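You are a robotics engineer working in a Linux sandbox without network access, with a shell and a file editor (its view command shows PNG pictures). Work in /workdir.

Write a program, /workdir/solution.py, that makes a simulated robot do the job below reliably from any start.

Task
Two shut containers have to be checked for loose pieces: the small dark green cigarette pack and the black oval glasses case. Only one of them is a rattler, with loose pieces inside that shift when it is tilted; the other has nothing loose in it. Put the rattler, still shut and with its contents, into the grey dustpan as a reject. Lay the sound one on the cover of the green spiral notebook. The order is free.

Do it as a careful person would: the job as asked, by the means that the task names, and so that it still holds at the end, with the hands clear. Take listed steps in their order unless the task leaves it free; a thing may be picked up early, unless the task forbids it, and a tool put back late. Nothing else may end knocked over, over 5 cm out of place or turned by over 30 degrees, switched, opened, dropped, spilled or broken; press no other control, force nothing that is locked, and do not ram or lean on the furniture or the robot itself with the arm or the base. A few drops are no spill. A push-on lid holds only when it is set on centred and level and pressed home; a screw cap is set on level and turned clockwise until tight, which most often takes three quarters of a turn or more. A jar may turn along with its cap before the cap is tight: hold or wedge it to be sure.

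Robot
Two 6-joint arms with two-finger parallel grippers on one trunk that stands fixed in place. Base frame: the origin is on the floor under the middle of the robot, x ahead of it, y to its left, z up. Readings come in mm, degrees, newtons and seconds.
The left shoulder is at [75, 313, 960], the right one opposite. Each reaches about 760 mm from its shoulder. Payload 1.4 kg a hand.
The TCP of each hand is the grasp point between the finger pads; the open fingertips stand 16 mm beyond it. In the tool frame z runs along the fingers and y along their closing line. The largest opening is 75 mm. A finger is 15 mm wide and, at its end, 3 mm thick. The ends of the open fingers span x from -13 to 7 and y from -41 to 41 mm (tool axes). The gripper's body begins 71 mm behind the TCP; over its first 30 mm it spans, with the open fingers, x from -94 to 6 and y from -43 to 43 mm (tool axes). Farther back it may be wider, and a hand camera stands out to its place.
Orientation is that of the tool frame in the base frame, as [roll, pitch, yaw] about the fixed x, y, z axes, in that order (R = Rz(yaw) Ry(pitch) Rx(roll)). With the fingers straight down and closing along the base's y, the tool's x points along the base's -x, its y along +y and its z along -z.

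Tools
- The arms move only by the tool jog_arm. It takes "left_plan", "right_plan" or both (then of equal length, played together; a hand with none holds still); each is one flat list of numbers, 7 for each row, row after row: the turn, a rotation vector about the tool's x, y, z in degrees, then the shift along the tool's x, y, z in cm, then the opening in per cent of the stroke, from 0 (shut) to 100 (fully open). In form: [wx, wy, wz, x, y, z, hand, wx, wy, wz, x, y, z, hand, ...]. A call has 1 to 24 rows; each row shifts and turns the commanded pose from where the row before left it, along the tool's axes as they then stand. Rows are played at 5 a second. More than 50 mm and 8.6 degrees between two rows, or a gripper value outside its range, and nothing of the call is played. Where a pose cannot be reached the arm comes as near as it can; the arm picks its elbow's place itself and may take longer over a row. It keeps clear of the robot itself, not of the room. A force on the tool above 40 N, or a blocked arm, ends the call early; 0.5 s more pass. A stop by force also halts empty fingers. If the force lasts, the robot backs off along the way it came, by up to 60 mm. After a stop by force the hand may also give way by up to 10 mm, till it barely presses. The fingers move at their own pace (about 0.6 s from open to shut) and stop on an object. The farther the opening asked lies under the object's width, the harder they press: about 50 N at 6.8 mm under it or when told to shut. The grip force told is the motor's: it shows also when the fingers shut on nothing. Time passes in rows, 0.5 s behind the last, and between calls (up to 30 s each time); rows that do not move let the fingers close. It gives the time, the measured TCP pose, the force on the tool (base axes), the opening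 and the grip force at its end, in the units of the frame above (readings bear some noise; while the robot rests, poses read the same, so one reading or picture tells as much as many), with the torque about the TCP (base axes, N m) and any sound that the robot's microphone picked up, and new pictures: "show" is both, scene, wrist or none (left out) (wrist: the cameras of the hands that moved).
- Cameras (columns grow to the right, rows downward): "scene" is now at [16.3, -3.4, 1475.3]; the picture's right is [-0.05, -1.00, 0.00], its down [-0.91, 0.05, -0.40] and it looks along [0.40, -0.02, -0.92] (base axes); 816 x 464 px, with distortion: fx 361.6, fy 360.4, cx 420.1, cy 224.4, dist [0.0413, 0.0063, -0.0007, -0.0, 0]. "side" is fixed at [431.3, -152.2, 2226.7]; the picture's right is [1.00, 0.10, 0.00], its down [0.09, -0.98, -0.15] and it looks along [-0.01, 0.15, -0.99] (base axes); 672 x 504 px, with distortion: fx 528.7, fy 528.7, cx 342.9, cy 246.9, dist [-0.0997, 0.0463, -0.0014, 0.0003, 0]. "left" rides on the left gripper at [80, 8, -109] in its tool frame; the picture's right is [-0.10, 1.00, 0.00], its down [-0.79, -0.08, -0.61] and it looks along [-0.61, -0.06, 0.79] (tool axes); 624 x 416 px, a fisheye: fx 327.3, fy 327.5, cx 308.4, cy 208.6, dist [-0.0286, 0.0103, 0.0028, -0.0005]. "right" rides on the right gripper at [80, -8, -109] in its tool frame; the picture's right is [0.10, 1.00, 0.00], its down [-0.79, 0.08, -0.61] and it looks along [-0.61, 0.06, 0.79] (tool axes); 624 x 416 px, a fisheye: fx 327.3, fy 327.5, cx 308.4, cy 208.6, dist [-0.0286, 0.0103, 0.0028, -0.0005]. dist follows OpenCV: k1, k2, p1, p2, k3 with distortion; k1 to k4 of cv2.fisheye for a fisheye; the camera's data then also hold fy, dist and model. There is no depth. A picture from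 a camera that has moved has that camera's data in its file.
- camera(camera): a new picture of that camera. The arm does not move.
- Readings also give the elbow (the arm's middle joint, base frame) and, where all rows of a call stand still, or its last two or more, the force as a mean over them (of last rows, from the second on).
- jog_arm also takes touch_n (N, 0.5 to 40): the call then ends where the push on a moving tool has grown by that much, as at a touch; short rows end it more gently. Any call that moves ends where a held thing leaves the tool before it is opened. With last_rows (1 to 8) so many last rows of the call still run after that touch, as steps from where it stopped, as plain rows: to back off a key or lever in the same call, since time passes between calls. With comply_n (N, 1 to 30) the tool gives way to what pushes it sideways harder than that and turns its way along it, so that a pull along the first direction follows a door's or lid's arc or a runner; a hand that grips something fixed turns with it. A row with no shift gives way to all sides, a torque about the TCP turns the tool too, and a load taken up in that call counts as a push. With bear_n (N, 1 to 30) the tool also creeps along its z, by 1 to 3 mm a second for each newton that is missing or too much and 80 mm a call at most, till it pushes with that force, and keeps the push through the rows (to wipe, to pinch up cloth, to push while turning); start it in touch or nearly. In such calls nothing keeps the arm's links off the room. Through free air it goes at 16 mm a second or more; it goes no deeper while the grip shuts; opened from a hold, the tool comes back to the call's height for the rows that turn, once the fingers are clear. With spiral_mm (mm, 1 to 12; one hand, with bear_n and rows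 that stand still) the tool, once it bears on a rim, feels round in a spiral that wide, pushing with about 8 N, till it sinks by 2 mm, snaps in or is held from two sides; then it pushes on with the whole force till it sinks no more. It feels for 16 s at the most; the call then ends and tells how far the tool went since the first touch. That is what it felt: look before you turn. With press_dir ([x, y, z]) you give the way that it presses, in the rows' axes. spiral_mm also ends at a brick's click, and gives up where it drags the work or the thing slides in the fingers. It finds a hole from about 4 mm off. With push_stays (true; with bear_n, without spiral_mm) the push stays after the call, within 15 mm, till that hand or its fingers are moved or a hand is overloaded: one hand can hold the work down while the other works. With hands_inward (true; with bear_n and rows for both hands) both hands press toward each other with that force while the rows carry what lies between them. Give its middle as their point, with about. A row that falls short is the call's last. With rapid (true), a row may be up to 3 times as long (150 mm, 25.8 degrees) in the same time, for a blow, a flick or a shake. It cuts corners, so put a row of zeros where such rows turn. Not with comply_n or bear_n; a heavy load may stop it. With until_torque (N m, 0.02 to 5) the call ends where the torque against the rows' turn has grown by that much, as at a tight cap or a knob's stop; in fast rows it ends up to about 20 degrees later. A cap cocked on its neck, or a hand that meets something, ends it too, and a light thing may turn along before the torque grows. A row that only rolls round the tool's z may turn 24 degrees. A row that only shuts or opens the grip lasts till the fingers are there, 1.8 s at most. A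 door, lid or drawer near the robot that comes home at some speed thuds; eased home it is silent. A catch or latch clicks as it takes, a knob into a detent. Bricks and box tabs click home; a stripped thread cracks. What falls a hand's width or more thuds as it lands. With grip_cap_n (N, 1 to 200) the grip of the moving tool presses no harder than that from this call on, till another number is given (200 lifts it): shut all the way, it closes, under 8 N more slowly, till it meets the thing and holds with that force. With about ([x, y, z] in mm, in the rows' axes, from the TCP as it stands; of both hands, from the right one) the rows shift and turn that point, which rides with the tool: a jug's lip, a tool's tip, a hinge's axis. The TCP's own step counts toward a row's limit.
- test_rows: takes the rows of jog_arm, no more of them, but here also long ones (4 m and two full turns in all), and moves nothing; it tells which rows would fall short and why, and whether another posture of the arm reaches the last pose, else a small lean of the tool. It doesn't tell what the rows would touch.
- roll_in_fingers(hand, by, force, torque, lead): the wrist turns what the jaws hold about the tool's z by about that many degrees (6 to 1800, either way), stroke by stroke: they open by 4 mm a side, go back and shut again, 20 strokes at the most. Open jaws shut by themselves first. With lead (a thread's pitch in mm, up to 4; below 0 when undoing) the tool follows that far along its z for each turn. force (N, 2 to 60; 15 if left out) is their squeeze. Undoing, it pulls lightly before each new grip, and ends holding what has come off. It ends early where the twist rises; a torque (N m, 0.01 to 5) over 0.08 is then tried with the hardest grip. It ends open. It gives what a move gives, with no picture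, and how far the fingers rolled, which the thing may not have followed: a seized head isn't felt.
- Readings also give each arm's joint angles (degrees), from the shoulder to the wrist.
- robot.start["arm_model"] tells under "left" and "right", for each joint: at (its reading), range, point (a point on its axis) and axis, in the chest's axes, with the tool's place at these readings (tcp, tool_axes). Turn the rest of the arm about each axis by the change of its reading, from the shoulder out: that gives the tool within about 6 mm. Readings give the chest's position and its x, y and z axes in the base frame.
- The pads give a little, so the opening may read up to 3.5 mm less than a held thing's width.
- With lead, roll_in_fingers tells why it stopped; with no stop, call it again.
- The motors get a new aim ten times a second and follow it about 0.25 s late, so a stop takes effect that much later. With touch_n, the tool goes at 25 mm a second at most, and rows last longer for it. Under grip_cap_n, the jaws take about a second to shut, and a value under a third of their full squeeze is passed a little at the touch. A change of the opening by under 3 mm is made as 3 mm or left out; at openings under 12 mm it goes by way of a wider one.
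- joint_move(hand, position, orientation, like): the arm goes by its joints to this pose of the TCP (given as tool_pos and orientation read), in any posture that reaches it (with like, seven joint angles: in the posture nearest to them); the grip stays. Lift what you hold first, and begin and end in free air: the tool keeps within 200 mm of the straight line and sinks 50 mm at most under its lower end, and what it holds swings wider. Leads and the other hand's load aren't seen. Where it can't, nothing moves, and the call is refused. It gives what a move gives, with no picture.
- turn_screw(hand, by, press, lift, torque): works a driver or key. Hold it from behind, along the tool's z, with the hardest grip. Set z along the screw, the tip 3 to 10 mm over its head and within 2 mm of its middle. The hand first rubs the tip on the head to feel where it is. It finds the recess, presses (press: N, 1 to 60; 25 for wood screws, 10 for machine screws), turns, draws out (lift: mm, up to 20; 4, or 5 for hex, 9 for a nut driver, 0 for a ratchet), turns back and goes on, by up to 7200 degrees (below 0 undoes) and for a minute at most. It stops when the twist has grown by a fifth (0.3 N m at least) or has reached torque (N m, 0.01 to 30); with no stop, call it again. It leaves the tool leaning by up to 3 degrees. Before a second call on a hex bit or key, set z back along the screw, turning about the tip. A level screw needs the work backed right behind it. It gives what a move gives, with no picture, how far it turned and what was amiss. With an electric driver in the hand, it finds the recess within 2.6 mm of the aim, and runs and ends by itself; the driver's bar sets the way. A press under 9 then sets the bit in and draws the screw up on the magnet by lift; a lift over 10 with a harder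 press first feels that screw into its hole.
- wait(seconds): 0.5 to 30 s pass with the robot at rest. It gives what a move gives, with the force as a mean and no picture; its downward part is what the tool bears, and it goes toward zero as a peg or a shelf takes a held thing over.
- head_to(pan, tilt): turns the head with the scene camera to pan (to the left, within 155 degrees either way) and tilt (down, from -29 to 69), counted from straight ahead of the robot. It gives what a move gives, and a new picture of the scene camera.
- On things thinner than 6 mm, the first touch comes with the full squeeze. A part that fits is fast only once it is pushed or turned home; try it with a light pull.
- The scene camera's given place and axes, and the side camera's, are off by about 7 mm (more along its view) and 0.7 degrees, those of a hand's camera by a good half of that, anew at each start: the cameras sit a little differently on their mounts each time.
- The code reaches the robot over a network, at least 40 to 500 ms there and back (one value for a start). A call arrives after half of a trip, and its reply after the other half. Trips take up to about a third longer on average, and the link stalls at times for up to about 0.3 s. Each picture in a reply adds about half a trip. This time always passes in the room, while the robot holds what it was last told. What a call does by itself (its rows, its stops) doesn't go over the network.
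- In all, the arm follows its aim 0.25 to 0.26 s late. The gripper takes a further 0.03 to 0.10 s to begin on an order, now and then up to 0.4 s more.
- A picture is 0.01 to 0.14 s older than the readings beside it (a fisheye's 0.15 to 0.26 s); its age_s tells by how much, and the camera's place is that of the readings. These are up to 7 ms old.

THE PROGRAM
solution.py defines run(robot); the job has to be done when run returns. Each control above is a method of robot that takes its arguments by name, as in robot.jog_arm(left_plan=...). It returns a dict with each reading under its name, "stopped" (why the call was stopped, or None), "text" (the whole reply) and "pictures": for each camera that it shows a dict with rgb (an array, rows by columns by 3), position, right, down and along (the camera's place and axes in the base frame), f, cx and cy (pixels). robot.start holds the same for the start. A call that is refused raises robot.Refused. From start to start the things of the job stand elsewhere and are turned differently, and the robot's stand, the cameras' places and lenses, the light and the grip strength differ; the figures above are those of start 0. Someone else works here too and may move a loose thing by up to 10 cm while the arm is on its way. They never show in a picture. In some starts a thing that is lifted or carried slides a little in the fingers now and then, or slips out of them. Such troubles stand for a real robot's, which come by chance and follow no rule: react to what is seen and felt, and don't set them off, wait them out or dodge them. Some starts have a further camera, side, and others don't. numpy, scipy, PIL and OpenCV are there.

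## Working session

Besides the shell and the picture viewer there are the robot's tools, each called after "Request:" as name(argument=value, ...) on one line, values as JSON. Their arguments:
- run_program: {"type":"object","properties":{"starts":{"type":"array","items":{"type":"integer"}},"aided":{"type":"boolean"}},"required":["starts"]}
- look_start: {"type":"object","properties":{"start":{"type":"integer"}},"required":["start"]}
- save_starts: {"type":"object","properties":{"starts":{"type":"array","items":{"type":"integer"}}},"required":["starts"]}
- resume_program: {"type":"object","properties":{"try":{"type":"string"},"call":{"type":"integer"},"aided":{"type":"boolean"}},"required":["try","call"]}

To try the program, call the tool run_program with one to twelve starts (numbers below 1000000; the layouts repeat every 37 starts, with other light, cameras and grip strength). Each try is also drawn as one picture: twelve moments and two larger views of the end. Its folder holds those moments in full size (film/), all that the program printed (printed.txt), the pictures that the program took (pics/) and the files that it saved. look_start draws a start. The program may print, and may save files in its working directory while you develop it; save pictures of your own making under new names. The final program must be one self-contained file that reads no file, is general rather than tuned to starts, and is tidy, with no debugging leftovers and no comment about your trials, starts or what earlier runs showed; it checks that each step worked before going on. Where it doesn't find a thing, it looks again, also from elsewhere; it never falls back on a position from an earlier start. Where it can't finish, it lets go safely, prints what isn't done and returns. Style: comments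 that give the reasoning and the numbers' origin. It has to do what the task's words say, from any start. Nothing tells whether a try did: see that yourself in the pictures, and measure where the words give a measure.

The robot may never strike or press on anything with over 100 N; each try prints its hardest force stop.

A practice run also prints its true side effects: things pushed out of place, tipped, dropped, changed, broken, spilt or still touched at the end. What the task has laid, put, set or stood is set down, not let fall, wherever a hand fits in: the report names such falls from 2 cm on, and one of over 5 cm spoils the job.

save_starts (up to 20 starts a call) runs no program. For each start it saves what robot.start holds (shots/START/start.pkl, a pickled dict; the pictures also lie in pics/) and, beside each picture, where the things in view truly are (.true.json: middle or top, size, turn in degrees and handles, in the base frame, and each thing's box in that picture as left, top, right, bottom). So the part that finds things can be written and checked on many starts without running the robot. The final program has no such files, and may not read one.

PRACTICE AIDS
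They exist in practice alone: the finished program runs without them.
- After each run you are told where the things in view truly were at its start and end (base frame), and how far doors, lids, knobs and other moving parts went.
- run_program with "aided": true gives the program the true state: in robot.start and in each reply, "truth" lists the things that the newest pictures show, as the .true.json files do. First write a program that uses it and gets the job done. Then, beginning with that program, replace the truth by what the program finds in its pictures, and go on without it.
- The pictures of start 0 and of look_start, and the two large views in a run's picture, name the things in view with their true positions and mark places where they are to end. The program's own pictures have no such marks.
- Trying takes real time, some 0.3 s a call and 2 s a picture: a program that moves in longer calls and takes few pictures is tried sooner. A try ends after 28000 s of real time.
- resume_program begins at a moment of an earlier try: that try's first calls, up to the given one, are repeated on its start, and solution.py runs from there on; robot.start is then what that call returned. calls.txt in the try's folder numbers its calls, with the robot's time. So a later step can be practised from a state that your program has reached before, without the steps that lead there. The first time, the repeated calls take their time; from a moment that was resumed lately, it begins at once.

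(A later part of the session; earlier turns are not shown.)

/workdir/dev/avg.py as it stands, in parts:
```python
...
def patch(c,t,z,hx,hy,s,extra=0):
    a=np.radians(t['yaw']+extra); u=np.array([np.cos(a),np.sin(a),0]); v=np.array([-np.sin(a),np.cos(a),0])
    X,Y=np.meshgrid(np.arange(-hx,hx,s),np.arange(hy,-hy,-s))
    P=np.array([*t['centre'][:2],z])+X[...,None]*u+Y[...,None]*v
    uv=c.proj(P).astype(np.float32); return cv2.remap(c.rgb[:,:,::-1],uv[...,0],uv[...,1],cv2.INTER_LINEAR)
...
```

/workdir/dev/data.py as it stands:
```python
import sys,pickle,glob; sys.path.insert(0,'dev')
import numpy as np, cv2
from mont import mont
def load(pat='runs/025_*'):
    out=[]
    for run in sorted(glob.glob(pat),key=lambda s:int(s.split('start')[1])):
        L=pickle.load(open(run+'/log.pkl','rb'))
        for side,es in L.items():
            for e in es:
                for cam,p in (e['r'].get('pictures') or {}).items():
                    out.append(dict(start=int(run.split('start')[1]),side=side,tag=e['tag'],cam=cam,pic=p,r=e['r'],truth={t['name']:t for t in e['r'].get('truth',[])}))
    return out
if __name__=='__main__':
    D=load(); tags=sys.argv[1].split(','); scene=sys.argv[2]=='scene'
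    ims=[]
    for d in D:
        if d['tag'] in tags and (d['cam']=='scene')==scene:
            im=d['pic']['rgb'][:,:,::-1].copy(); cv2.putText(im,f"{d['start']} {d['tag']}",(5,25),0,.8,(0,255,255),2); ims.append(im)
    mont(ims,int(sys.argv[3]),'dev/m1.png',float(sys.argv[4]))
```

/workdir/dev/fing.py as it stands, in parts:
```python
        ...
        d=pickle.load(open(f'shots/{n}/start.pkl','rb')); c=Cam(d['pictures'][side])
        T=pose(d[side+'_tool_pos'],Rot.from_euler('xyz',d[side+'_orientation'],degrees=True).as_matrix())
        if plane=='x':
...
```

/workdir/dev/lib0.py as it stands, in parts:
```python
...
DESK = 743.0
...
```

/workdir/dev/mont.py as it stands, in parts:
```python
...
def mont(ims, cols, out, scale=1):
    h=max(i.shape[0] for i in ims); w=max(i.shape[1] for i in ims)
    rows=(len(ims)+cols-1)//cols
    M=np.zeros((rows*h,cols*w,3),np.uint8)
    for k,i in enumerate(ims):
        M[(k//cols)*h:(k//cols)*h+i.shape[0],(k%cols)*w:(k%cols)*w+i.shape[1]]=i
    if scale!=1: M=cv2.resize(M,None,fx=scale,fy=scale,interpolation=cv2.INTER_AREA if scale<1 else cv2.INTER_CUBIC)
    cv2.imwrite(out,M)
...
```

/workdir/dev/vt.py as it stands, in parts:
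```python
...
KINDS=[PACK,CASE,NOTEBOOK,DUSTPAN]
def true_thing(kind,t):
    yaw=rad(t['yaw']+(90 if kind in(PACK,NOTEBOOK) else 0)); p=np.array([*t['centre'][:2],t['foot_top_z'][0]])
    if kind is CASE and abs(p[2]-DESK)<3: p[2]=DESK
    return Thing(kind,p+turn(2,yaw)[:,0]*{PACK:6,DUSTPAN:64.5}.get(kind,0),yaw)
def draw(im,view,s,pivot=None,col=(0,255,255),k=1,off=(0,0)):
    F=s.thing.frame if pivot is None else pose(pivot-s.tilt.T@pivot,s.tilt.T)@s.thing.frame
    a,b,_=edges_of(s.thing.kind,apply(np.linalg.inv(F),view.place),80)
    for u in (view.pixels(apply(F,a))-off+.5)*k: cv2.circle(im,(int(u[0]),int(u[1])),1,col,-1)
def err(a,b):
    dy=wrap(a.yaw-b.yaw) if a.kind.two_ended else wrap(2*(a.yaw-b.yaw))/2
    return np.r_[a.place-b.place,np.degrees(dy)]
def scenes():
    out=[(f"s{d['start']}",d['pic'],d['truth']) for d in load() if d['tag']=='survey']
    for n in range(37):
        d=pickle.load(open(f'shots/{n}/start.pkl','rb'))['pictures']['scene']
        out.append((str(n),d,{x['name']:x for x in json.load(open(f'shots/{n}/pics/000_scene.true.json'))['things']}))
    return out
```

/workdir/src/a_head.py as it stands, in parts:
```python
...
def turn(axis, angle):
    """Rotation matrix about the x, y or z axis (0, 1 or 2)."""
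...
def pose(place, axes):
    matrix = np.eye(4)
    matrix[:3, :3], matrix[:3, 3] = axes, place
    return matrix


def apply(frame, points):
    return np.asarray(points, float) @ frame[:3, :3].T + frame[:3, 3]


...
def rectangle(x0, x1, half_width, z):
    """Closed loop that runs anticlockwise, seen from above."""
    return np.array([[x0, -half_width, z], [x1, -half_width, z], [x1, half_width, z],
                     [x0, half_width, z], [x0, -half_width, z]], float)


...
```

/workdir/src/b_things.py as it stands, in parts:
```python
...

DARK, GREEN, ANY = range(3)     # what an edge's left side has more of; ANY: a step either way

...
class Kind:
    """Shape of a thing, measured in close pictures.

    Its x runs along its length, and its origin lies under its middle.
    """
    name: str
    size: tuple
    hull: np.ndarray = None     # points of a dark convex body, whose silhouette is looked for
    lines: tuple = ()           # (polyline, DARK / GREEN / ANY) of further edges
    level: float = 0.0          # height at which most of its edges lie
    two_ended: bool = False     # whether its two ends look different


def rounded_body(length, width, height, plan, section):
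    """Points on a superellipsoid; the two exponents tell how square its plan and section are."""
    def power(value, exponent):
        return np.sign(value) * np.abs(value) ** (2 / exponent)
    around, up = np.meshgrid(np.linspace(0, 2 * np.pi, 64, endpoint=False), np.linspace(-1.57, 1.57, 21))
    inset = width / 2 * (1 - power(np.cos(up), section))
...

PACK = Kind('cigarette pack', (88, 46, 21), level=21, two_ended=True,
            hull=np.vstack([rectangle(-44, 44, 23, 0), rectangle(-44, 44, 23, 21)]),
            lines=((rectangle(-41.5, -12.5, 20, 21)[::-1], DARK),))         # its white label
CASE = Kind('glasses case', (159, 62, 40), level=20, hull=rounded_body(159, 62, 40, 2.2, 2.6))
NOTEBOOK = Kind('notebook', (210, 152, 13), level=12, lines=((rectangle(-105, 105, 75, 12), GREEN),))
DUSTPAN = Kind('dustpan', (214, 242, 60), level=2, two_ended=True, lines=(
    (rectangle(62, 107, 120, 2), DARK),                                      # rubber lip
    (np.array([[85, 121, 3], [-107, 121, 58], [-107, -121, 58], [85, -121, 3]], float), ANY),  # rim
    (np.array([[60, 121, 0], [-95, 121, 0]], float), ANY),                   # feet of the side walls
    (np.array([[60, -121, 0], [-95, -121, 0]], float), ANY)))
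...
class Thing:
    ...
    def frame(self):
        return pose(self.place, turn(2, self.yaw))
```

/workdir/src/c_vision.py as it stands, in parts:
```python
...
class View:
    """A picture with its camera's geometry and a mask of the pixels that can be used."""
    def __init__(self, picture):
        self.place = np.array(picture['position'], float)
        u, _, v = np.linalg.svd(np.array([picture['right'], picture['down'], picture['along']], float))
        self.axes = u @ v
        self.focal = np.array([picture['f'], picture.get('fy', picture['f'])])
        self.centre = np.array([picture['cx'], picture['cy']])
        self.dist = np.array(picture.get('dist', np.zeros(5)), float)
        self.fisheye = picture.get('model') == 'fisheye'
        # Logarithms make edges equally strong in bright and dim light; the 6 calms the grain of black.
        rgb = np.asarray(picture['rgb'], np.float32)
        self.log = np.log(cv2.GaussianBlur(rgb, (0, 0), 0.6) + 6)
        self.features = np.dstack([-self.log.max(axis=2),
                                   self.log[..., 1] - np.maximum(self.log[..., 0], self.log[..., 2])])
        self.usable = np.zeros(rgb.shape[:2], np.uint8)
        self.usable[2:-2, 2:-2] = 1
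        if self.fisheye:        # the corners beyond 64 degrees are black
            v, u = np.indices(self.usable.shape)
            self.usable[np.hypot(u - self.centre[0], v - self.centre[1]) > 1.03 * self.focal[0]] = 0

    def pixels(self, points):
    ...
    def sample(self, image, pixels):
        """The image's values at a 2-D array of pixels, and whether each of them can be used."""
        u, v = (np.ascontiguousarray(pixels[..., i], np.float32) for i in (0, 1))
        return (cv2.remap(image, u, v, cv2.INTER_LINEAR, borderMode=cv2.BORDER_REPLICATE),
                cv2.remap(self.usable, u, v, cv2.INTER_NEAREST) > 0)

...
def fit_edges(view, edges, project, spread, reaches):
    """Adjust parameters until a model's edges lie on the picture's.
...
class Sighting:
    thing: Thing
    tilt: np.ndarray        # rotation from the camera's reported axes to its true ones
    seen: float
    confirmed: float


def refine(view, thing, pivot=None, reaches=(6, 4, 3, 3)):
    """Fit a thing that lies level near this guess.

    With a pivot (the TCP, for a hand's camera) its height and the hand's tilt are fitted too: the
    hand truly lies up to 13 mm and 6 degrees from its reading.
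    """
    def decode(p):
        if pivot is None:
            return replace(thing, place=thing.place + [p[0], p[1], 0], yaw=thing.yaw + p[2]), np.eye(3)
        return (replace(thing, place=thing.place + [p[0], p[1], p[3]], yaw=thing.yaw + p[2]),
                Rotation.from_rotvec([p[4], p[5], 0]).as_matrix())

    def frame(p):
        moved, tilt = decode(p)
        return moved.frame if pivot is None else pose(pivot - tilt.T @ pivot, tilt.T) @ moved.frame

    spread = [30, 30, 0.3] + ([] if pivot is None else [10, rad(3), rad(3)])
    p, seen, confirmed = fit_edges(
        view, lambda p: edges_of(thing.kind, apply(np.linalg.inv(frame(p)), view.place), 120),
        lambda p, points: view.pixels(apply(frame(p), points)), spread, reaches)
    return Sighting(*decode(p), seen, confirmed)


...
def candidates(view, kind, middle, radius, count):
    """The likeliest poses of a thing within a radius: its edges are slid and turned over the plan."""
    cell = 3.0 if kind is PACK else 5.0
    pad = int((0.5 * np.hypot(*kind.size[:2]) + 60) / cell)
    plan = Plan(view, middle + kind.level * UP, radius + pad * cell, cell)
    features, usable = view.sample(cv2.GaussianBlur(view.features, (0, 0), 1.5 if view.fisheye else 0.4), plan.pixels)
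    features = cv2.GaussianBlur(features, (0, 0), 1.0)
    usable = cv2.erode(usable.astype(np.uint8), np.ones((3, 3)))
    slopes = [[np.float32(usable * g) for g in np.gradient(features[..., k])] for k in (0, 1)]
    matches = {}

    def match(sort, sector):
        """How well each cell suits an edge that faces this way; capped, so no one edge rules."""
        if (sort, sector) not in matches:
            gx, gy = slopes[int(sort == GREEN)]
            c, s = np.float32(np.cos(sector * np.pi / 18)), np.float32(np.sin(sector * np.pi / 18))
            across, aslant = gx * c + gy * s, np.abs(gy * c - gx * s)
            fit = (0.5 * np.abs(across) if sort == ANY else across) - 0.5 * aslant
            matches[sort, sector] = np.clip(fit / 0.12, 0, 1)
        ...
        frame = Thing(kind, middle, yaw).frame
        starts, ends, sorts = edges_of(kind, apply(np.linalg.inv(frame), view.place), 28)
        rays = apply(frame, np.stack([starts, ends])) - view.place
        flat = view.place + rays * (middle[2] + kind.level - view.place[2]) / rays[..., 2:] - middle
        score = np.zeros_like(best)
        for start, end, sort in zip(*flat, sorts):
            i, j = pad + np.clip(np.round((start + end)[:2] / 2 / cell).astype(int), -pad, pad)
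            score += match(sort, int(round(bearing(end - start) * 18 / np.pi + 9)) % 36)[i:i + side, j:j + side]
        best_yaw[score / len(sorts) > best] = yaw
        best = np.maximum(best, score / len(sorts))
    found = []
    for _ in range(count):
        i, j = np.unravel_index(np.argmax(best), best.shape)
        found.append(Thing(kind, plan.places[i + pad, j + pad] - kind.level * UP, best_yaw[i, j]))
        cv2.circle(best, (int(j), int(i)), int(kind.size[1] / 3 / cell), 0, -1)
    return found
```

View /workdir/dev/m1.png

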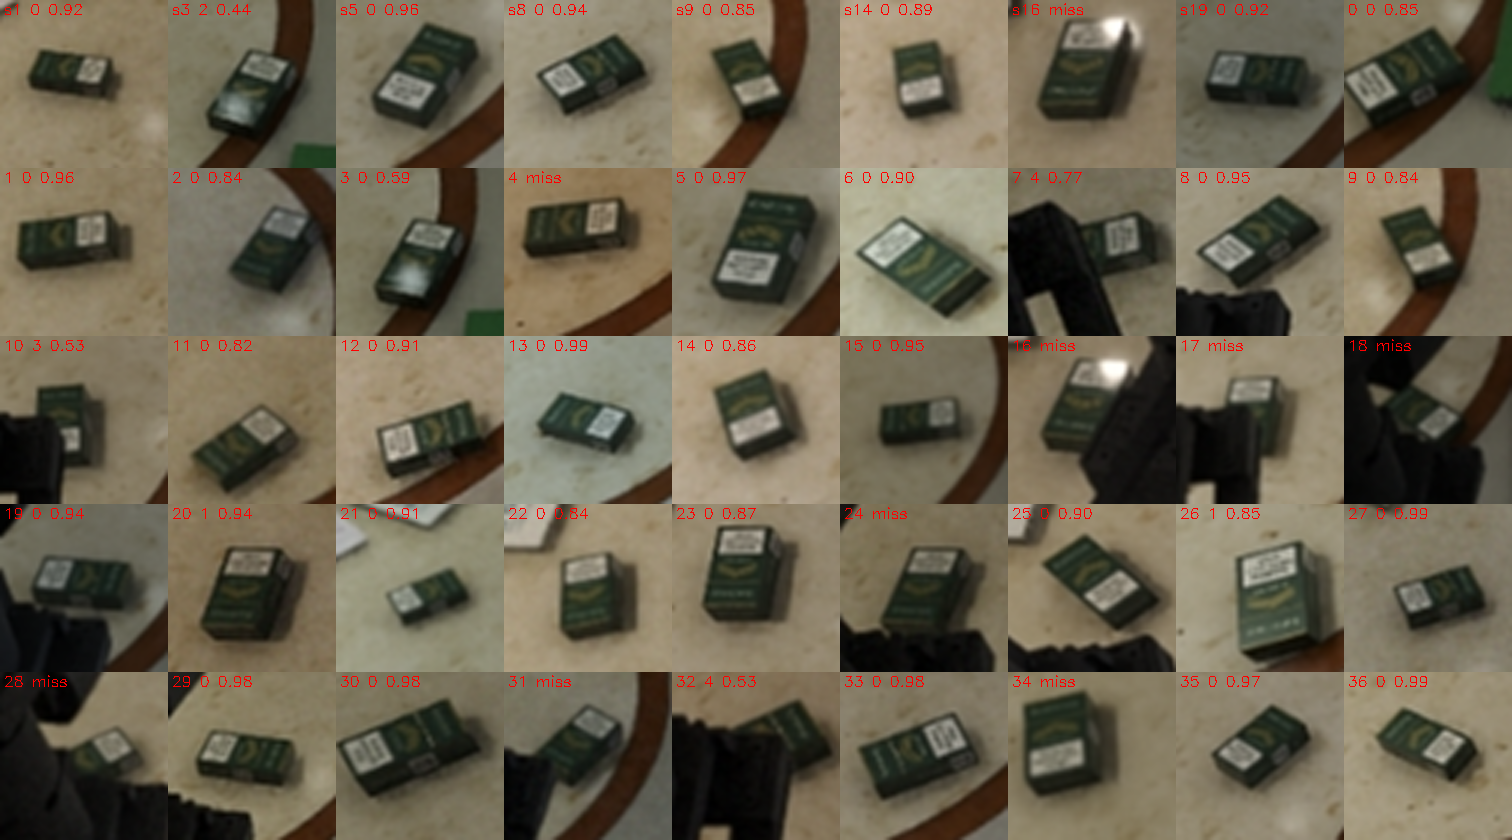

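```bash
cd /workdir; python - <<'EOF'
import re
s=open('src/b_things.py').read()
s=s.replace("""    level: float = 0.0          # height at which most of its edges lie
""","""    patch: tuple = ()           # (x from, x to, half width, DARK / GREEN) of a plain part of its top
    level: float = 0.0          # height at which most of its edges lie
""")
s=s.replace("PACK = Kind('cigarette pack', (88, 46, 21), level=21, two_ended=True,","PACK = Kind('cigarette pack', (88, 46, 21), patch=(-6, 38, 17, GREEN), level=21, two_ended=True,")
s=s.replace("CASE = Kind('glasses case', (159, 62, 40), level=20, hull","CASE = Kind('glasses case', (159, 62, 40), patch=(-60, 60, 20, DARK), level=20,\n            hull")
s=s.replace("NOTEBOOK = Kind('notebook', (210, 152, 13), level=12, lines","NOTEBOOK = Kind('notebook', (210, 152, 13), patch=(-90, 90, 60, GREEN), level=12,\n                lines")
s=s.replace("DUSTPAN = Kind('dustpan', (214, 242, 60), level=2,","DUSTPAN = Kind('dustpan', (214, 242, 60), patch=(73, 96, 100, DARK), level=2,")
s=s.replace("""    two_ended: bool = False     # whether its two ends look different
""","""    two_ended: bool = False     # whether its two ends look different

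    @property
    def spots(self):
        \"\"\"Points spread over its patch.\"\"\"
        x0, x1, half, _ = self.patch
        return np.array([[x, y, self.level] for x in np.linspace(x0, x1, 4) for y in np.linspace(-half, half, 4)])
""")
open('src/b_things.py','w').write(s)
s=open('src/c_vision.py').read()
s=s.replace("""        self.features = np.dstack([-self.log.max(axis=2),
                                   self.log[..., 1] - np.maximum(self.log[..., 0], self.log[..., 2])])
""","""        red, green, blue = np.moveaxis(self.log, 2, 0)
        dark = -self.log.max(axis=2)
        # Most of the room is light grey, which gives its brightness and the camera's colour cast. The
        # greens looked for are far from red but may lean to blue.
        cast = np.clip(np.median(green - red), -0.2, 0.15)
        self.features = np.dstack([dark - np.percentile(dark, 30), np.minimum(green - red - cast, green - blue + 0.25)])
        self.paint = np.clip((self.features - np.float32([0.45, 0.08])) / np.float32([0.3, 0.15]), 0, 1)
""")
s=s.replace("""    seen: float
    confirmed: float
""","""    seen: float             # share of its edges that is in view
    quality: float          # 0 to 1: three parts confirmed edges, one part right colour
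""")
s=s.replace("""    return Sighting(*decode(p), seen, confirmed)
""","""    paint, usable = view.sample(view.paint, view.pixels(apply(frame(p), thing.kind.spots))[None])
    colour = paint[..., thing.kind.patch[3]][usable].mean() if usable.any() else confirmed
    return Sighting(*decode(p), seen, (3 * confirmed + colour) / 4)
""")
s=s.replace("""    matches = {}
""","""    paint = cv2.GaussianBlur(view.sample(view.paint, plan.pixels)[0][..., kind.patch[3]] * usable, (0, 0), 1.0)
    matches = {}
""")
s=s.replace("""        best_yaw[score / len(sorts) > best] = yaw
        best = np.maximum(best, score / len(sorts))
""","""        score /= len(sorts)
        for i, j in pad + np.round((apply(frame, kind.spots) - middle)[:, :2] / cell).astype(int):
            score += paint[i:i + side, j:j + side] / 48      # as in Sighting.quality: 16 spots, a third
        best_yaw[score > best] = yaw
        best = np.maximum(best, score)
""")
s+='''def find(view, kind, middle, radius, pivot=None):
    """The best sighting of a thing of this kind around `middle`, on a support of that height."""
    reaches = (6, 4, 3, 3) if pivot is None else (20, 12, 8, 5, 3, 3)
    guesses = candidates(view, kind, middle, radius, 5 if pivot is None else 2)
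    if radius > 150:        # a body's silhouette depends on where it lies, so look again around each
        guesses = [candidates(view, kind, guess.place, 25, 1)[0] if kind is PACK else guess for guess in guesses]
    if kind.two_ended:
        guesses += [replace(guess, yaw=guess.yaw + np.pi) for guess in guesses[:2]]
    return max((refine(view, guess, pivot, reaches) for guess in guesses),
               key=lambda sighting: sighting.quality * min(1, sighting.seen + 0.4))


'''
open('src/c_vision.py','w').write(s)
EOF
cat > dev/t1.py <<'EOF'
exec(open('dev/vt.py').read())
np.set_printoptions(precision=2,suppress=True,linewidth=200)
E={k:[] for k in KINDS}
for name,pic,T in scenes():
    v=View(pic); out=[]
    for k in KINDS:
        s=find(v,k,np.array([550,50,DESK]),620)
        if k.name in T:
            e=err(s.thing,true_thing(k,T[k.name])); good=np.hypot(*e[:2])<35 and abs(e[3])<10
            if good: E[k].append(e)
            out.append(('%.2f ' if good else '(%.2f)')%s.quality)
        else: out.append('[%.2f]'%s.quality)
    print(name,*out,end=' | ')
for k in KINDS: print('\n',k.name,np.mean(E[k],0),np.std(E[k],0),np.abs(E[k]).max(0))
EOF
python dev/t1.py
```

```text
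s1 0.81  1.00  1.00  0.85  | s3 (0.69) 1.00  1.00  0.82  | s5 0.88  0.92  1.00  0.84  | s8 0.88  0.99  0.89  0.78  | s9 0.74  1.00  1.00  0.88  | s14 0.74  1.00  1.00  0.72  | s16 (0.61) 1.00  1.00  0.80  | s19 0.86  1.00  0.96  0.80  | 0 0.81  0.95  1.00  0.71  | 1 0.87  1.00  1.00  (0.61) | 2 0.76  0.94  0.99  0.76  | 3 (0.79) 1.00  0.99  0.73  | 4 (0.80) (0.79) 0.58  0.68  | 5 0.89  0.85  0.75  0.73  | 6 0.81  0.97  0.84  0.70  | 7 (0.68) 1.00  0.71  0.79  | 8 0.89  0.91  0.58  0.72  | 9 0.72  0.99  0.88  (0.62) | 10 (0.56) 1.00  1.00  0.72  | 11 (0.77) 1.00  0.65  0.65  | 12 0.83  0.91  0.99  (0.68) | 13 0.89  0.97  0.91  0.70  | 14 0.73  1.00  0.93  (0.68) | 15 0.80  1.00  1.00  (0.68) | 16 (0.59) 1.00  0.86  (0.56) | 17 (0.80) 1.00  0.82  0.78  | 18 (0.72) (0.81) 0.73  0.74  | 19 0.86  0.80  1.00  0.72  | 20 0.86  0.97  0.99  0.73  | 21 0.79  1.00  0.84  0.68  | 22 0.77  1.00  0.92  (0.74) | 23 0.83  0.99  0.84  0.73  | 24 (0.74) 0.92  0.86  (0.76) | 25 0.81  0.98  0.77  0.78  | 26 (0.71) 0.82  0.77  (0.72) | 27 0.86  1.00  1.00  0.77  | 28 (0.75) 0.85  0.73  0.72  | 29 0.91  0.96  1.00  0.74  | 30 0.92  0.98  0.60  0.68  | 31 (0.64) 1.00  1.00  0.75  | 32 (0.56) 0.97  0.80  0.73  | 33 0.90  1.00  0.84  0.75  | 34 (0.85) 0.94  0.58  (0.65) | 35 0.89  1.00  0.61  (0.63) | 36 0.87  0.98  0.61  (0.59) | 
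 cigarette pack [4.19 1.76 0.   0.32] [10.66  9.81  0.    0.83] [21.98 23.1   0.    2.15]

 glasses case [ 1.51  2.1   0.   -0.24] [8.21 9.02 0.   0.65] [24.77 18.85  0.    1.93]

 notebook [-1.12  2.46  0.    0.  ] [9.73 8.67 0.   0.58] [29.14 21.97  0.    1.65]

 dustpan [2.37 1.44 0.   0.22] [7.71 7.99 0.   0.87] [26.4  20.04  0.    2.55]
```

```bash
cd /workdir; cat > dev/t2.py <<'EOF'
exec(open('dev/vt.py').read())
ims=[]
for name,pic,T in scenes():
    v=View(pic)
    for k in KINDS:
        if k.name not in T: continue
        s=find(v,k,np.array([550,50,DESK]),620); tt=true_thing(k,T[k.name]); e=err(s.thing,tt)
        if np.hypot(*e[:2])<35 and abs(e[3])<10: continue
        n=60 if k is PACK else 180; z=240/n
        u=v.pixels(s.thing.place+[0,0,10]).round()
        im=cv2.getRectSubPix(pic['rgb'][:,:,::-1].copy(),(n+1,n+1),tuple(map(float,u)))
        im=cv2.resize(im,None,fx=z,fy=z,interpolation=cv2.INTER_CUBIC)[:240,:240].copy()
        draw(im,v,s,k=z,off=u-n/2)
        cv2.putText(im,name+' %.2f (%.2f)'%(s.quality,refine(v,tt,None,(10,6,4,3)).quality),(3,14),0,.5,(0,0,255),1); ims.append(im)
mont(ims,7,'dev/m1.png')
EOF
python dev/t2.py
```

```text
(no output)
```

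View /workdir/dev/m1.png

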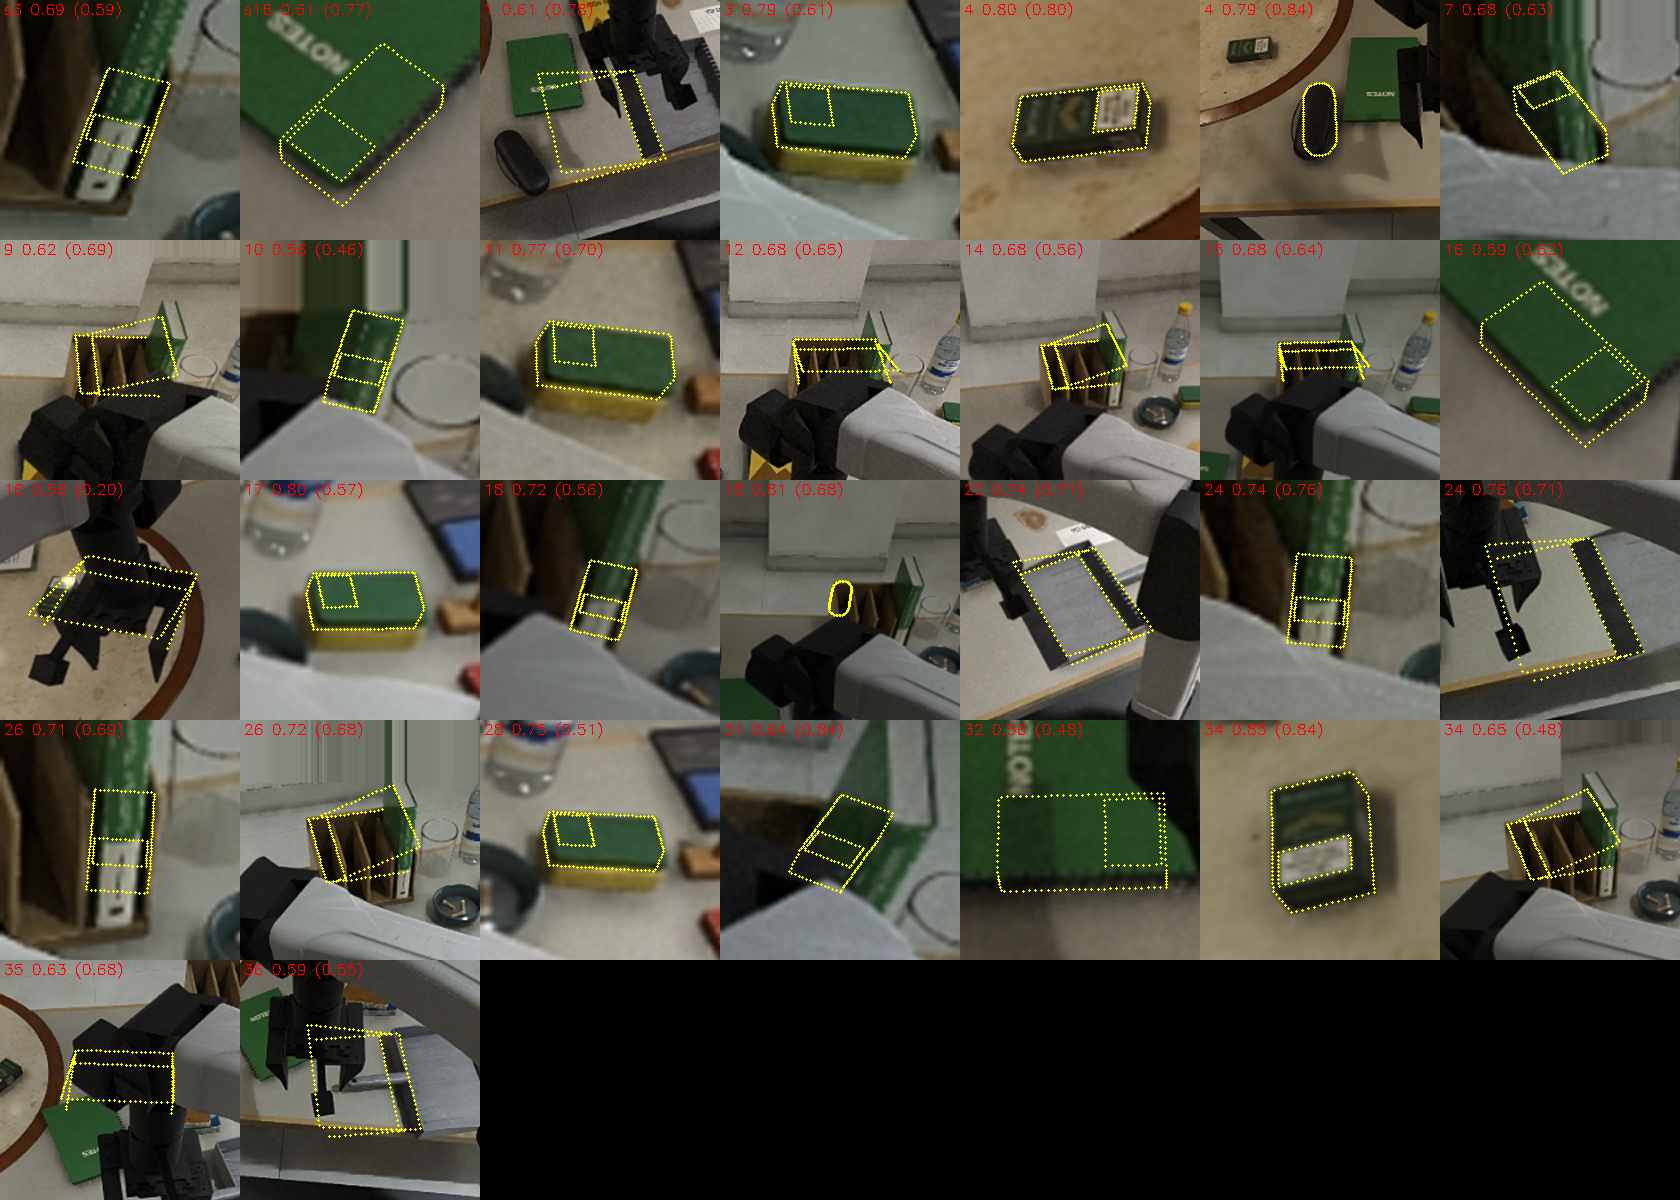

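```bash
cd /workdir; python - <<'EOF'
s=open('src/b_things.py').read()
s=s.replace("DARK, GREEN, ANY = range(3)     # what an edge's left side has more of; ANY: a step either way",
"""# The colour of a patch, or what an edge has more of on its left side. ANY is a step either way.
DARK, GREEN, LIGHT, ANY = range(4)""")
s=s.replace("""    patch: tuple = ()           # (x from, x to, half width, DARK / GREEN) of a plain part of its top
""","""    patches: tuple = ()         # (x from, x to, half width, colour) of plain parts of its top
""")
s=s.replace("""    @property
    def spots(self):
        \"\"\"Points spread over its patch.\"\"\"
        x0, x1, half, _ = self.patch
        return np.array([[x, y, self.level] for x in np.linspace(x0, x1, 4) for y in np.linspace(-half, half, 4)])
""","""    def spots(self):
        \"\"\"For each patch, 16 points spread over it, and its colour.\"\"\"
        return [(np.array([[x, y, self.level] for x in np.linspace(x0, x1, 4) for y in np.linspace(-half, half, 4)]),
                 colour) for x0, x1, half, colour in self.patches]
""")
s=s.replace("patch=(-6, 38, 17, GREEN), level=21, two_ended=True,","level=21, two_ended=True,\n            patches=((-6, 38, 17, GREEN), (-37, -17, 15, LIGHT)),")
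s=s.replace("patch=(-60, 60, 20, DARK)","patches=((-60, 60, 20, DARK),)").replace("patch=(-90, 90, 60, GREEN)","patches=((-90, 90, 60, GREEN),)").replace("patch=(73, 96, 100, DARK)","patches=((73, 96, 100, DARK),)")
open('src/b_things.py','w').write(s)
s=open('src/c_vision.py').read()
s=s.replace("""        self.paint = np.clip((self.features - np.float32([0.45, 0.08])) / np.float32([0.3, 0.15]), 0, 1)
""","""        dark, green = np.moveaxis(self.features, 2, 0)
        self.paint = np.clip(np.dstack([(dark - 0.45) / 0.3, (green - 0.05) / 0.1,
                                        np.minimum((0.8 - dark) / 0.3, (0.25 - green) / 0.1)]), 0, 1)
""")
s=s.replace("""    paint, usable = view.sample(view.paint, view.pixels(apply(frame(p), thing.kind.spots))[None])
    colour = paint[..., thing.kind.patch[3]][usable].mean() if usable.any() else confirmed
    return Sighting(*decode(p), seen, (3 * confirmed + colour) / 4)
""","""    colours = [1.0]
    for spots, colour in thing.kind.spots():
        paint, usable = view.sample(view.paint, view.pixels(apply(frame(p), spots))[None])
        if usable.any():        # print, glare or a thing on top may cover up to 40 % of a patch
            colours.append(paint[..., colour][usable].mean() / 0.6)
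    return Sighting(*decode(p), seen, confirmed * (1 + min(colours)) / 2)
""")
s=s.replace("# 0 to 1: three parts confirmed edges, one part right colour","# share of those that is confirmed; halved if its colours are wrong")
s=s.replace("""view.sample(view.paint, plan.pixels)[0][..., kind.patch[3]] * usable,""","""view.sample(view.paint, plan.pixels)[0] * usable[..., None],""")
s=s.replace("""        score /= len(sorts)
        for i, j in pad + np.round((apply(frame, kind.spots) - middle)[:, :2] / cell).astype(int):
            score += paint[i:i + side, j:j + side] / 48      # as in Sighting.quality: 16 spots, a third
""","""        colours = [sum(paint[i:i + side, j:j + side, colour] for i, j in
                       pad + np.round((apply(frame, spots) - middle)[:, :2] / cell).astype(int)) / len(spots)
                   for spots, colour in kind.spots()]
        score *= (1 + np.minimum(np.min(colours, axis=0) / 0.6, 1)) / len(sorts)
""")
s=s.replace('''    With a pivot (the TCP, for a hand's camera) its height and the hand's tilt are fitted too: the
    hand truly lies up to 13 mm and 6 degrees from its reading.
    """
    def decode(p):
        if pivot is None:
            return replace(thing, place=thing.place + [p[0], p[1], 0], yaw=thing.yaw + p[2]), np.eye(3)
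        return (replace(thing, place=thing.place + [p[0], p[1], p[3]], yaw=thing.yaw + p[2]),
                Rotation.from_rotvec([p[4], p[5], 0]).as_matrix())

    def frame(p):
        moved, tilt = decode(p)
        return moved.frame if pivot is None else pose(pivot - tilt.T @ pivot, tilt.T) @ moved.frame

    spread = [30, 30, 0.3] + ([] if pivot is None else [10, rad(3), rad(3)])
''','''    Its height is fitted too, by its size in the picture, within about `rise`. With a pivot (the TCP,
    for a hand's camera) so is the hand's tilt, as the hand lies up to 6 degrees from its reading.
    """
    def decode(p):
        tilt = np.eye(3) if pivot is None else Rotation.from_rotvec([p[4], p[5], 0]).as_matrix()
        return replace(thing, place=thing.place + p[:3], yaw=thing.yaw + p[3]), tilt

    def frame(p):
        moved, tilt = decode(p)
        return moved.frame if pivot is None else pose(pivot - tilt.T @ pivot, tilt.T) @ moved.frame

    spread = [30, 30, rise, 0.3] + ([] if pivot is None else [rad(3), rad(3)])
''')
s=s.replace("def refine(view, thing, pivot=None, reaches=(6, 4, 3, 3)):","def refine(view, thing, pivot=None, reaches=(6, 4, 3, 3), rise=2):")
s=s.replace("refine(view, guess, pivot, reaches) for","refine(view, guess, pivot, reaches, 2 if pivot is None else 10) for")
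open('src/c_vision.py','w').write(s)
EOF
cat > dev/t3.py <<'EOF'
exec(open('dev/vt.py').read())
np.set_printoptions(precision=0,suppress=True,linewidth=200)
ims=[]
for name,pic,T in scenes()[:20]:
    v=View(pic); out=[]
    for k in (NOTEBOOK,DUSTPAN,CASE):
        if k.name not in T: continue
        tt=true_thing(k,T[k.name]); s=find(v,k,tt.place,50); s2=refine(v,s.thing,None,(5,4,3,3),40); e=err(s2.thing,tt)[:3]
        out.append('%s %s>%s q%.2f'%(k.name[:3],err(s.thing,tt)[:2],np.r_[(e-v.axes[2]*e[2]/v.axes[2,2])[:2],e[2]],s2.quality))
        if k is DUSTPAN and name[0]=='s':
            n=200; z=2; u=v.pixels(s.thing.place-turn(2,s.thing.yaw)[:,0]*50).round()
            im=cv2.getRectSubPix(pic['rgb'][:,:,::-1].copy(),(n+1,n+1),tuple(map(float,u)))
            im=cv2.resize(im,None,fx=z,fy=z,interpolation=cv2.INTER_CUBIC); draw(im,v,s,k=z,off=u-n/2); ims.append(im)
    print(name,*out)
mont(ims,4,'dev/m1.png')
EOF
python dev/t3.py
```

```text
s1 not [11. 18.]>[11. 18. -1.] q1.00 dus [14. 13.]>[15. 15.  5.] q0.78 gla [13. 15.]>[13. 15. -3.] q1.00
s3 not [-13.   2.]>[-13.   2.  -4.] q1.00 dus [-7.  3.]>[-7.  3. -0.] q0.77 gla [-7. -0.]>[-8.  0. -3.] q1.00
s5 not [6. 2.]>[ 5.  2. -7.] q1.00 dus [9. 0.]>[10.  1.  4.] q0.78 gla [10. -3.]>[  7.  -0. -12.] q0.97
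s8 not [-0.  1.]>[ 3.  0. 10.] q1.00 dus [ 1. -4.]>[ 0. -6. -7.] q0.77 gla [6. 4.]>[8. 0. 8.] q0.98
s9 not [-0.  4.]>[1. 4. 8.] q1.00 dus [-2.  1.]>[ 1.  5. 12.] q0.78 gla [-1. 11.]>[-0. 10.  4.] q1.00
s14 not [ 1. -0.]>[ 1. -1.  3.] q1.00 dus [5. 0.]>[ 4. 13. 20.] q0.80 gla [5. 4.]>[6. 3. 3.] q1.00
s16 not [7. 7.]>[7. 7. 5.] q1.00 dus [4. 2.]>[-1.  7. 11.] q0.70 gla [8. 9.]>[9. 8. 4.] q1.00
s19 not [-0.  3.]>[1. 2. 7.] q1.00 dus [ 9. -3.]>[ 9. -4. -5.] q0.77 gla [2. 1.]>[ 3. -1.  6.] q1.00
0 not [ 9. 18.]>[ 5. 16. 10.] q1.00 dus [-4. 34.]>[-4. 38. 22.] q0.40 gla [ 6. 16.]>[ 6. 16. -2.] q0.93
1 not [15. 13.]>[15. 13.  1.] q1.00 dus [17.  8.]>[ 17.   6. -20.] q0.81 gla [17. 10.]>[17. 11. -1.] q1.00
2 not [ -6. -15.]>[ -3. -13. -10.] q1.00 dus [ -1. -18.]>[ -1. -18.   1.] q0.68 gla [ -2. -18.]>[  0. -13. -11.] q0.95
3 not [-13.   2.]>[-14.   3.  -5.] q1.00 dus [-7.  3.]>[-8.  2. -3.] q0.66 gla [-7.  0.]>[-9.  3. -8.] q1.00
4 not [19. 14.]>[26.  7. 31.] q0.70 dus [ 16. -28.]>[ 12. -31. -12.] q0.59 gla [21. 13.]>[28.  6. 22.] q0.88
5 not [ 3. -4.]>[ 2. -6.  7.] q0.69 dus [ 7. -3.]>[ 7. -2.  3.] q0.64 gla [ 7. -8.]>[  7.  -2. -13.] q0.88
6 not [-16.   1.]>[-13.   5. -10.] q0.84 dus [-6.  6.]>[ -1.   4. -22.] q0.73 gla [-8.  2.]>[-8.  6. -8.] q0.96
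7 not [ 2. -8.]>[ -0. -10.   5.] q0.70 dus [ 7. -3.]>[ 8. -3.  0.] q0.72 gla [ 7. -7.]>[  8.   1. -13.] q1.00
8 not [-0.  3.]>[ 4. -4. 20.] q0.63 dus [ 2. -4.]>[ 2. -3.  5.] q0.67 gla [6. 4.]>[ 9. -1. 10.] q0.89
9 not [2. 5.]>[2. 4. 9.] q0.88 dus [-38.  43.]>[-36.  44.   7.] q0.47 gla [-0. 12.]>[-0. 13. -0.] q1.00
10 not [-7. 17.]>[-7. 18. -2.] q1.00 dus [ 0. 20.]>[ 1. 18. -7.] q0.65 gla [-5. 16.]>[-5. 17. -4.] q1.00
11 not [-29.   3.]>[-31.   8. -27.] q0.88 dus [-13. -18.]>[-14. -23. -12.] q0.38 gla [-24.   3.]>[-25.  11. -18.] q1.00
```

View /workdir/dev/m1.png

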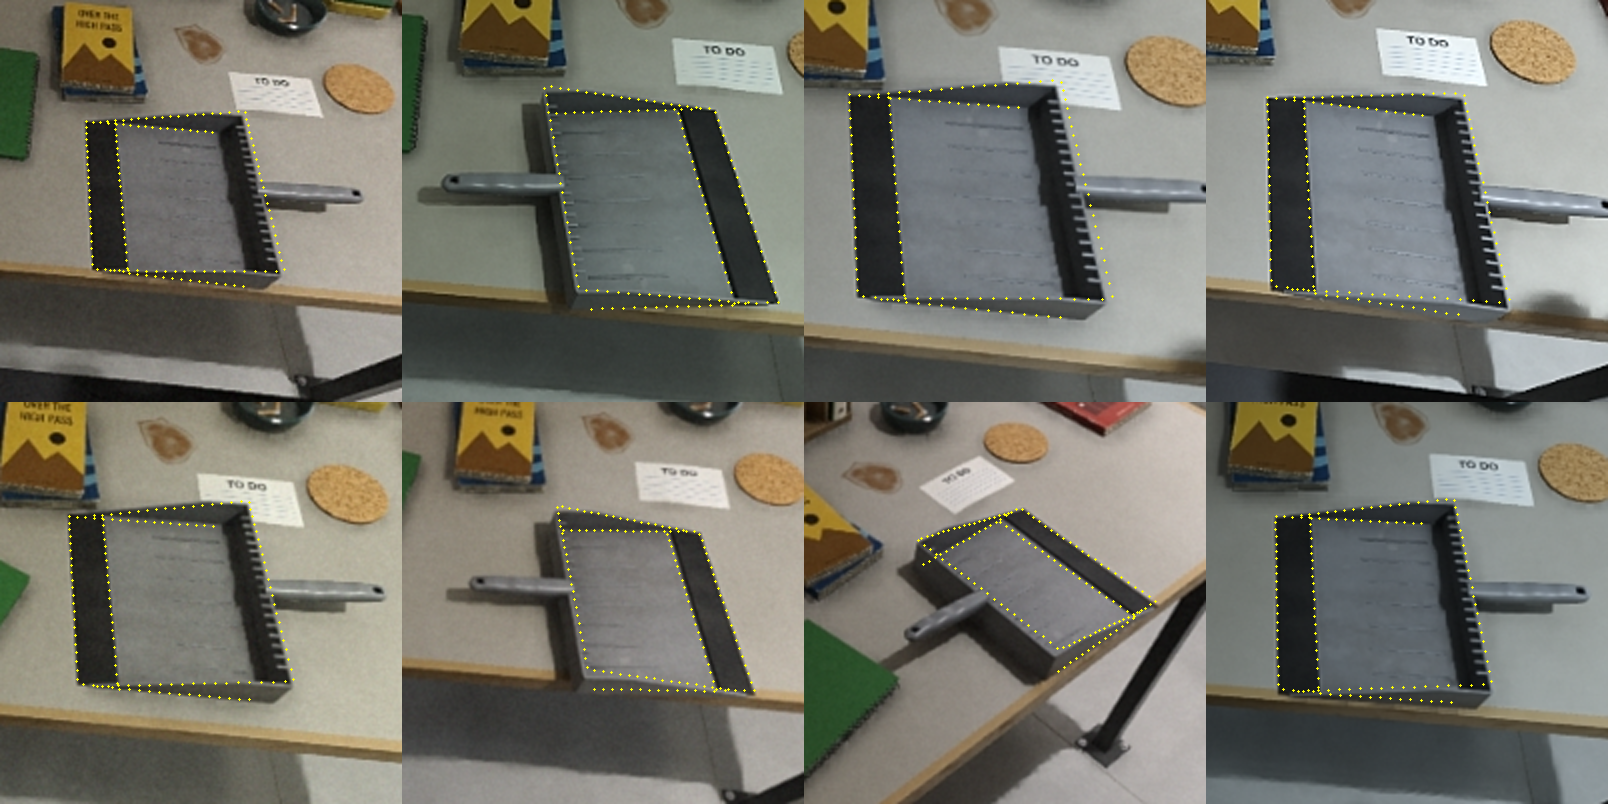

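```bash
cd /workdir; cat > dev/t4.py <<'EOF'
exec(open('dev/vt.py').read())
V=[(View(p),true_thing(DUSTPAN,T['dustpan'])) for n,p,T in scenes()[:8]]
V=[(v,find(v,DUSTPAN,t.place,40).thing) for v,t in V]
def mk(g):
    xb,hb,xf,w,xl,wl,hz,hw,xfoot=g
    return replace(DUSTPAN,lines=((rectangle(xl,107,wl,2),DARK),(np.array([[xf,w,3],[xb,w,hb],[xb,-w,hb],[xf,-w,3]],float),ANY),
      (np.array([[50,w,0],[xfoot,w,0]],float),ANY),(np.array([[50,-w,0],[xfoot,-w,0]],float),ANY),
      (np.array([[-125,hw,hz-2],[-220,hw,hz+4]],float),ANY),(np.array([[-125,-hw,hz-2],[-220,-hw,hz+4]],float),ANY)))
def sc(g): k=mk(g); return [refine(v,replace(t,kind=k),None,(3,3),8).quality for v,t in V]
g=np.array([-107,58,85,121,62,120,48,11,-80.]); best=np.mean(sc(g))
for step in(4,4,2,2,1):
    for i in range(len(g)):
        for d in(step,-step):
            h=g.copy(); h[i]+=d*(3 if i in(2,8) else 1); q=np.mean(sc(h))
            if q>best+.002: g,best=h,q; break
print(g,np.round(sc(g),2))
# fingers
from scipy.optimize import least_squares
def finger_lines(g,w=37.5):
    outer=np.array([[6.5,g[0],12],[6.5,g[1],0],[6.5,g[2],-12],[6.5,g[3],-24],[6.5,g[4],-45]]); outer[:,1]+=w
    inner=np.array([[g[5],w,-35],[g[6],w,-12],[g[7],w,6],[g[8],w,13],[0,w+.5,g[9]],[g[10],w+1.5,g[9]]])
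    L=np.vstack([inner,outer])[::-1]
    return [(L,DARK),((L*[1,-1,1])[::-1],DARK)]
def ffit(v,T,g,reaches=(14,9,5,3,3)):
    E=cut(finger_lines(g),2.0)
    pr=lambda p,P: v.pixels(apply(T,(P@Rotation.from_rotvec(p[3:]).as_matrix().T)+p[:3]))
    return fit_edges(v,lambda p:E,pr,[4,4,4,.007,.007,.007],reaches)
F=[]
for n in range(0,40,2):
    d=pickle.load(open(f'shots/{n}/start.pkl','rb'))
    for side in('left','right'):
        F.append((View(d['pictures'][side]),pose(d[side+'_tool_pos'],Rotation.from_euler('xyz',d[side+'_orientation'],degrees=True).as_matrix())))
g=np.array([4,6.5,9.5,13,22,-42,-28,-15,-9,16,5.])
def fs(g): return np.array([ffit(v,T,g,(12,6,3,3))[2] for v,T in F[:16]])
best=fs(g).mean(); print(best)
for step in(1,1,.5,.5):
    for i in range(len(g)):
        for d in(step,-step):
            h=g.copy(); h[i]+=d*(2 if i in(5,6,7,8) else 1); q=fs(h).mean()
            if q>best+.001: g,best=h,q; break
R=[ffit(v,T,g) for v,T in F]; P=np.array([r[0] for r in R])
np.set_printoptions(precision=3,suppress=True)
print(g,np.round([r[2] for r in R],2),P.mean(0),P.std(0),P[0::2].mean(0),P[1::2].mean(0))
EOF
time python dev/t4.py
```

```text
[-103.   50.   97.  121.   62.  120.   48.   11.  -68.] [0.92 0.8  0.93 0.89 0.94 0.74 0.89 0.94]
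0.7210144927536232
[  3.    5.    7.5  12.   21.  -40.  -25.  -13.   -6.   17.    6. ] [1.   0.97 1.   0.96 0.98 0.99 0.91 0.99 0.99 0.99 0.99 0.96 0.94 0.95
 0.93 0.99 0.98 0.96 0.99 0.98 0.98 0.59 0.99 0.97 1.   0.99 0.99 0.95
 0.99 0.99 0.99 0.94 1.   0.99 1.   0.98 0.93 1.   1.   0.95] [ 0.443 -0.666  0.17   0.    -0.    -0.   ] [3.08  2.617 3.27  0.002 0.001 0.001] [-0.069 -0.548 -0.914  0.    -0.001 -0.001] [ 0.956 -0.785  1.254  0.001 -0.     0.   ]
real	0m10.272s
user	0m9.515s
sys	0m0.559s
```

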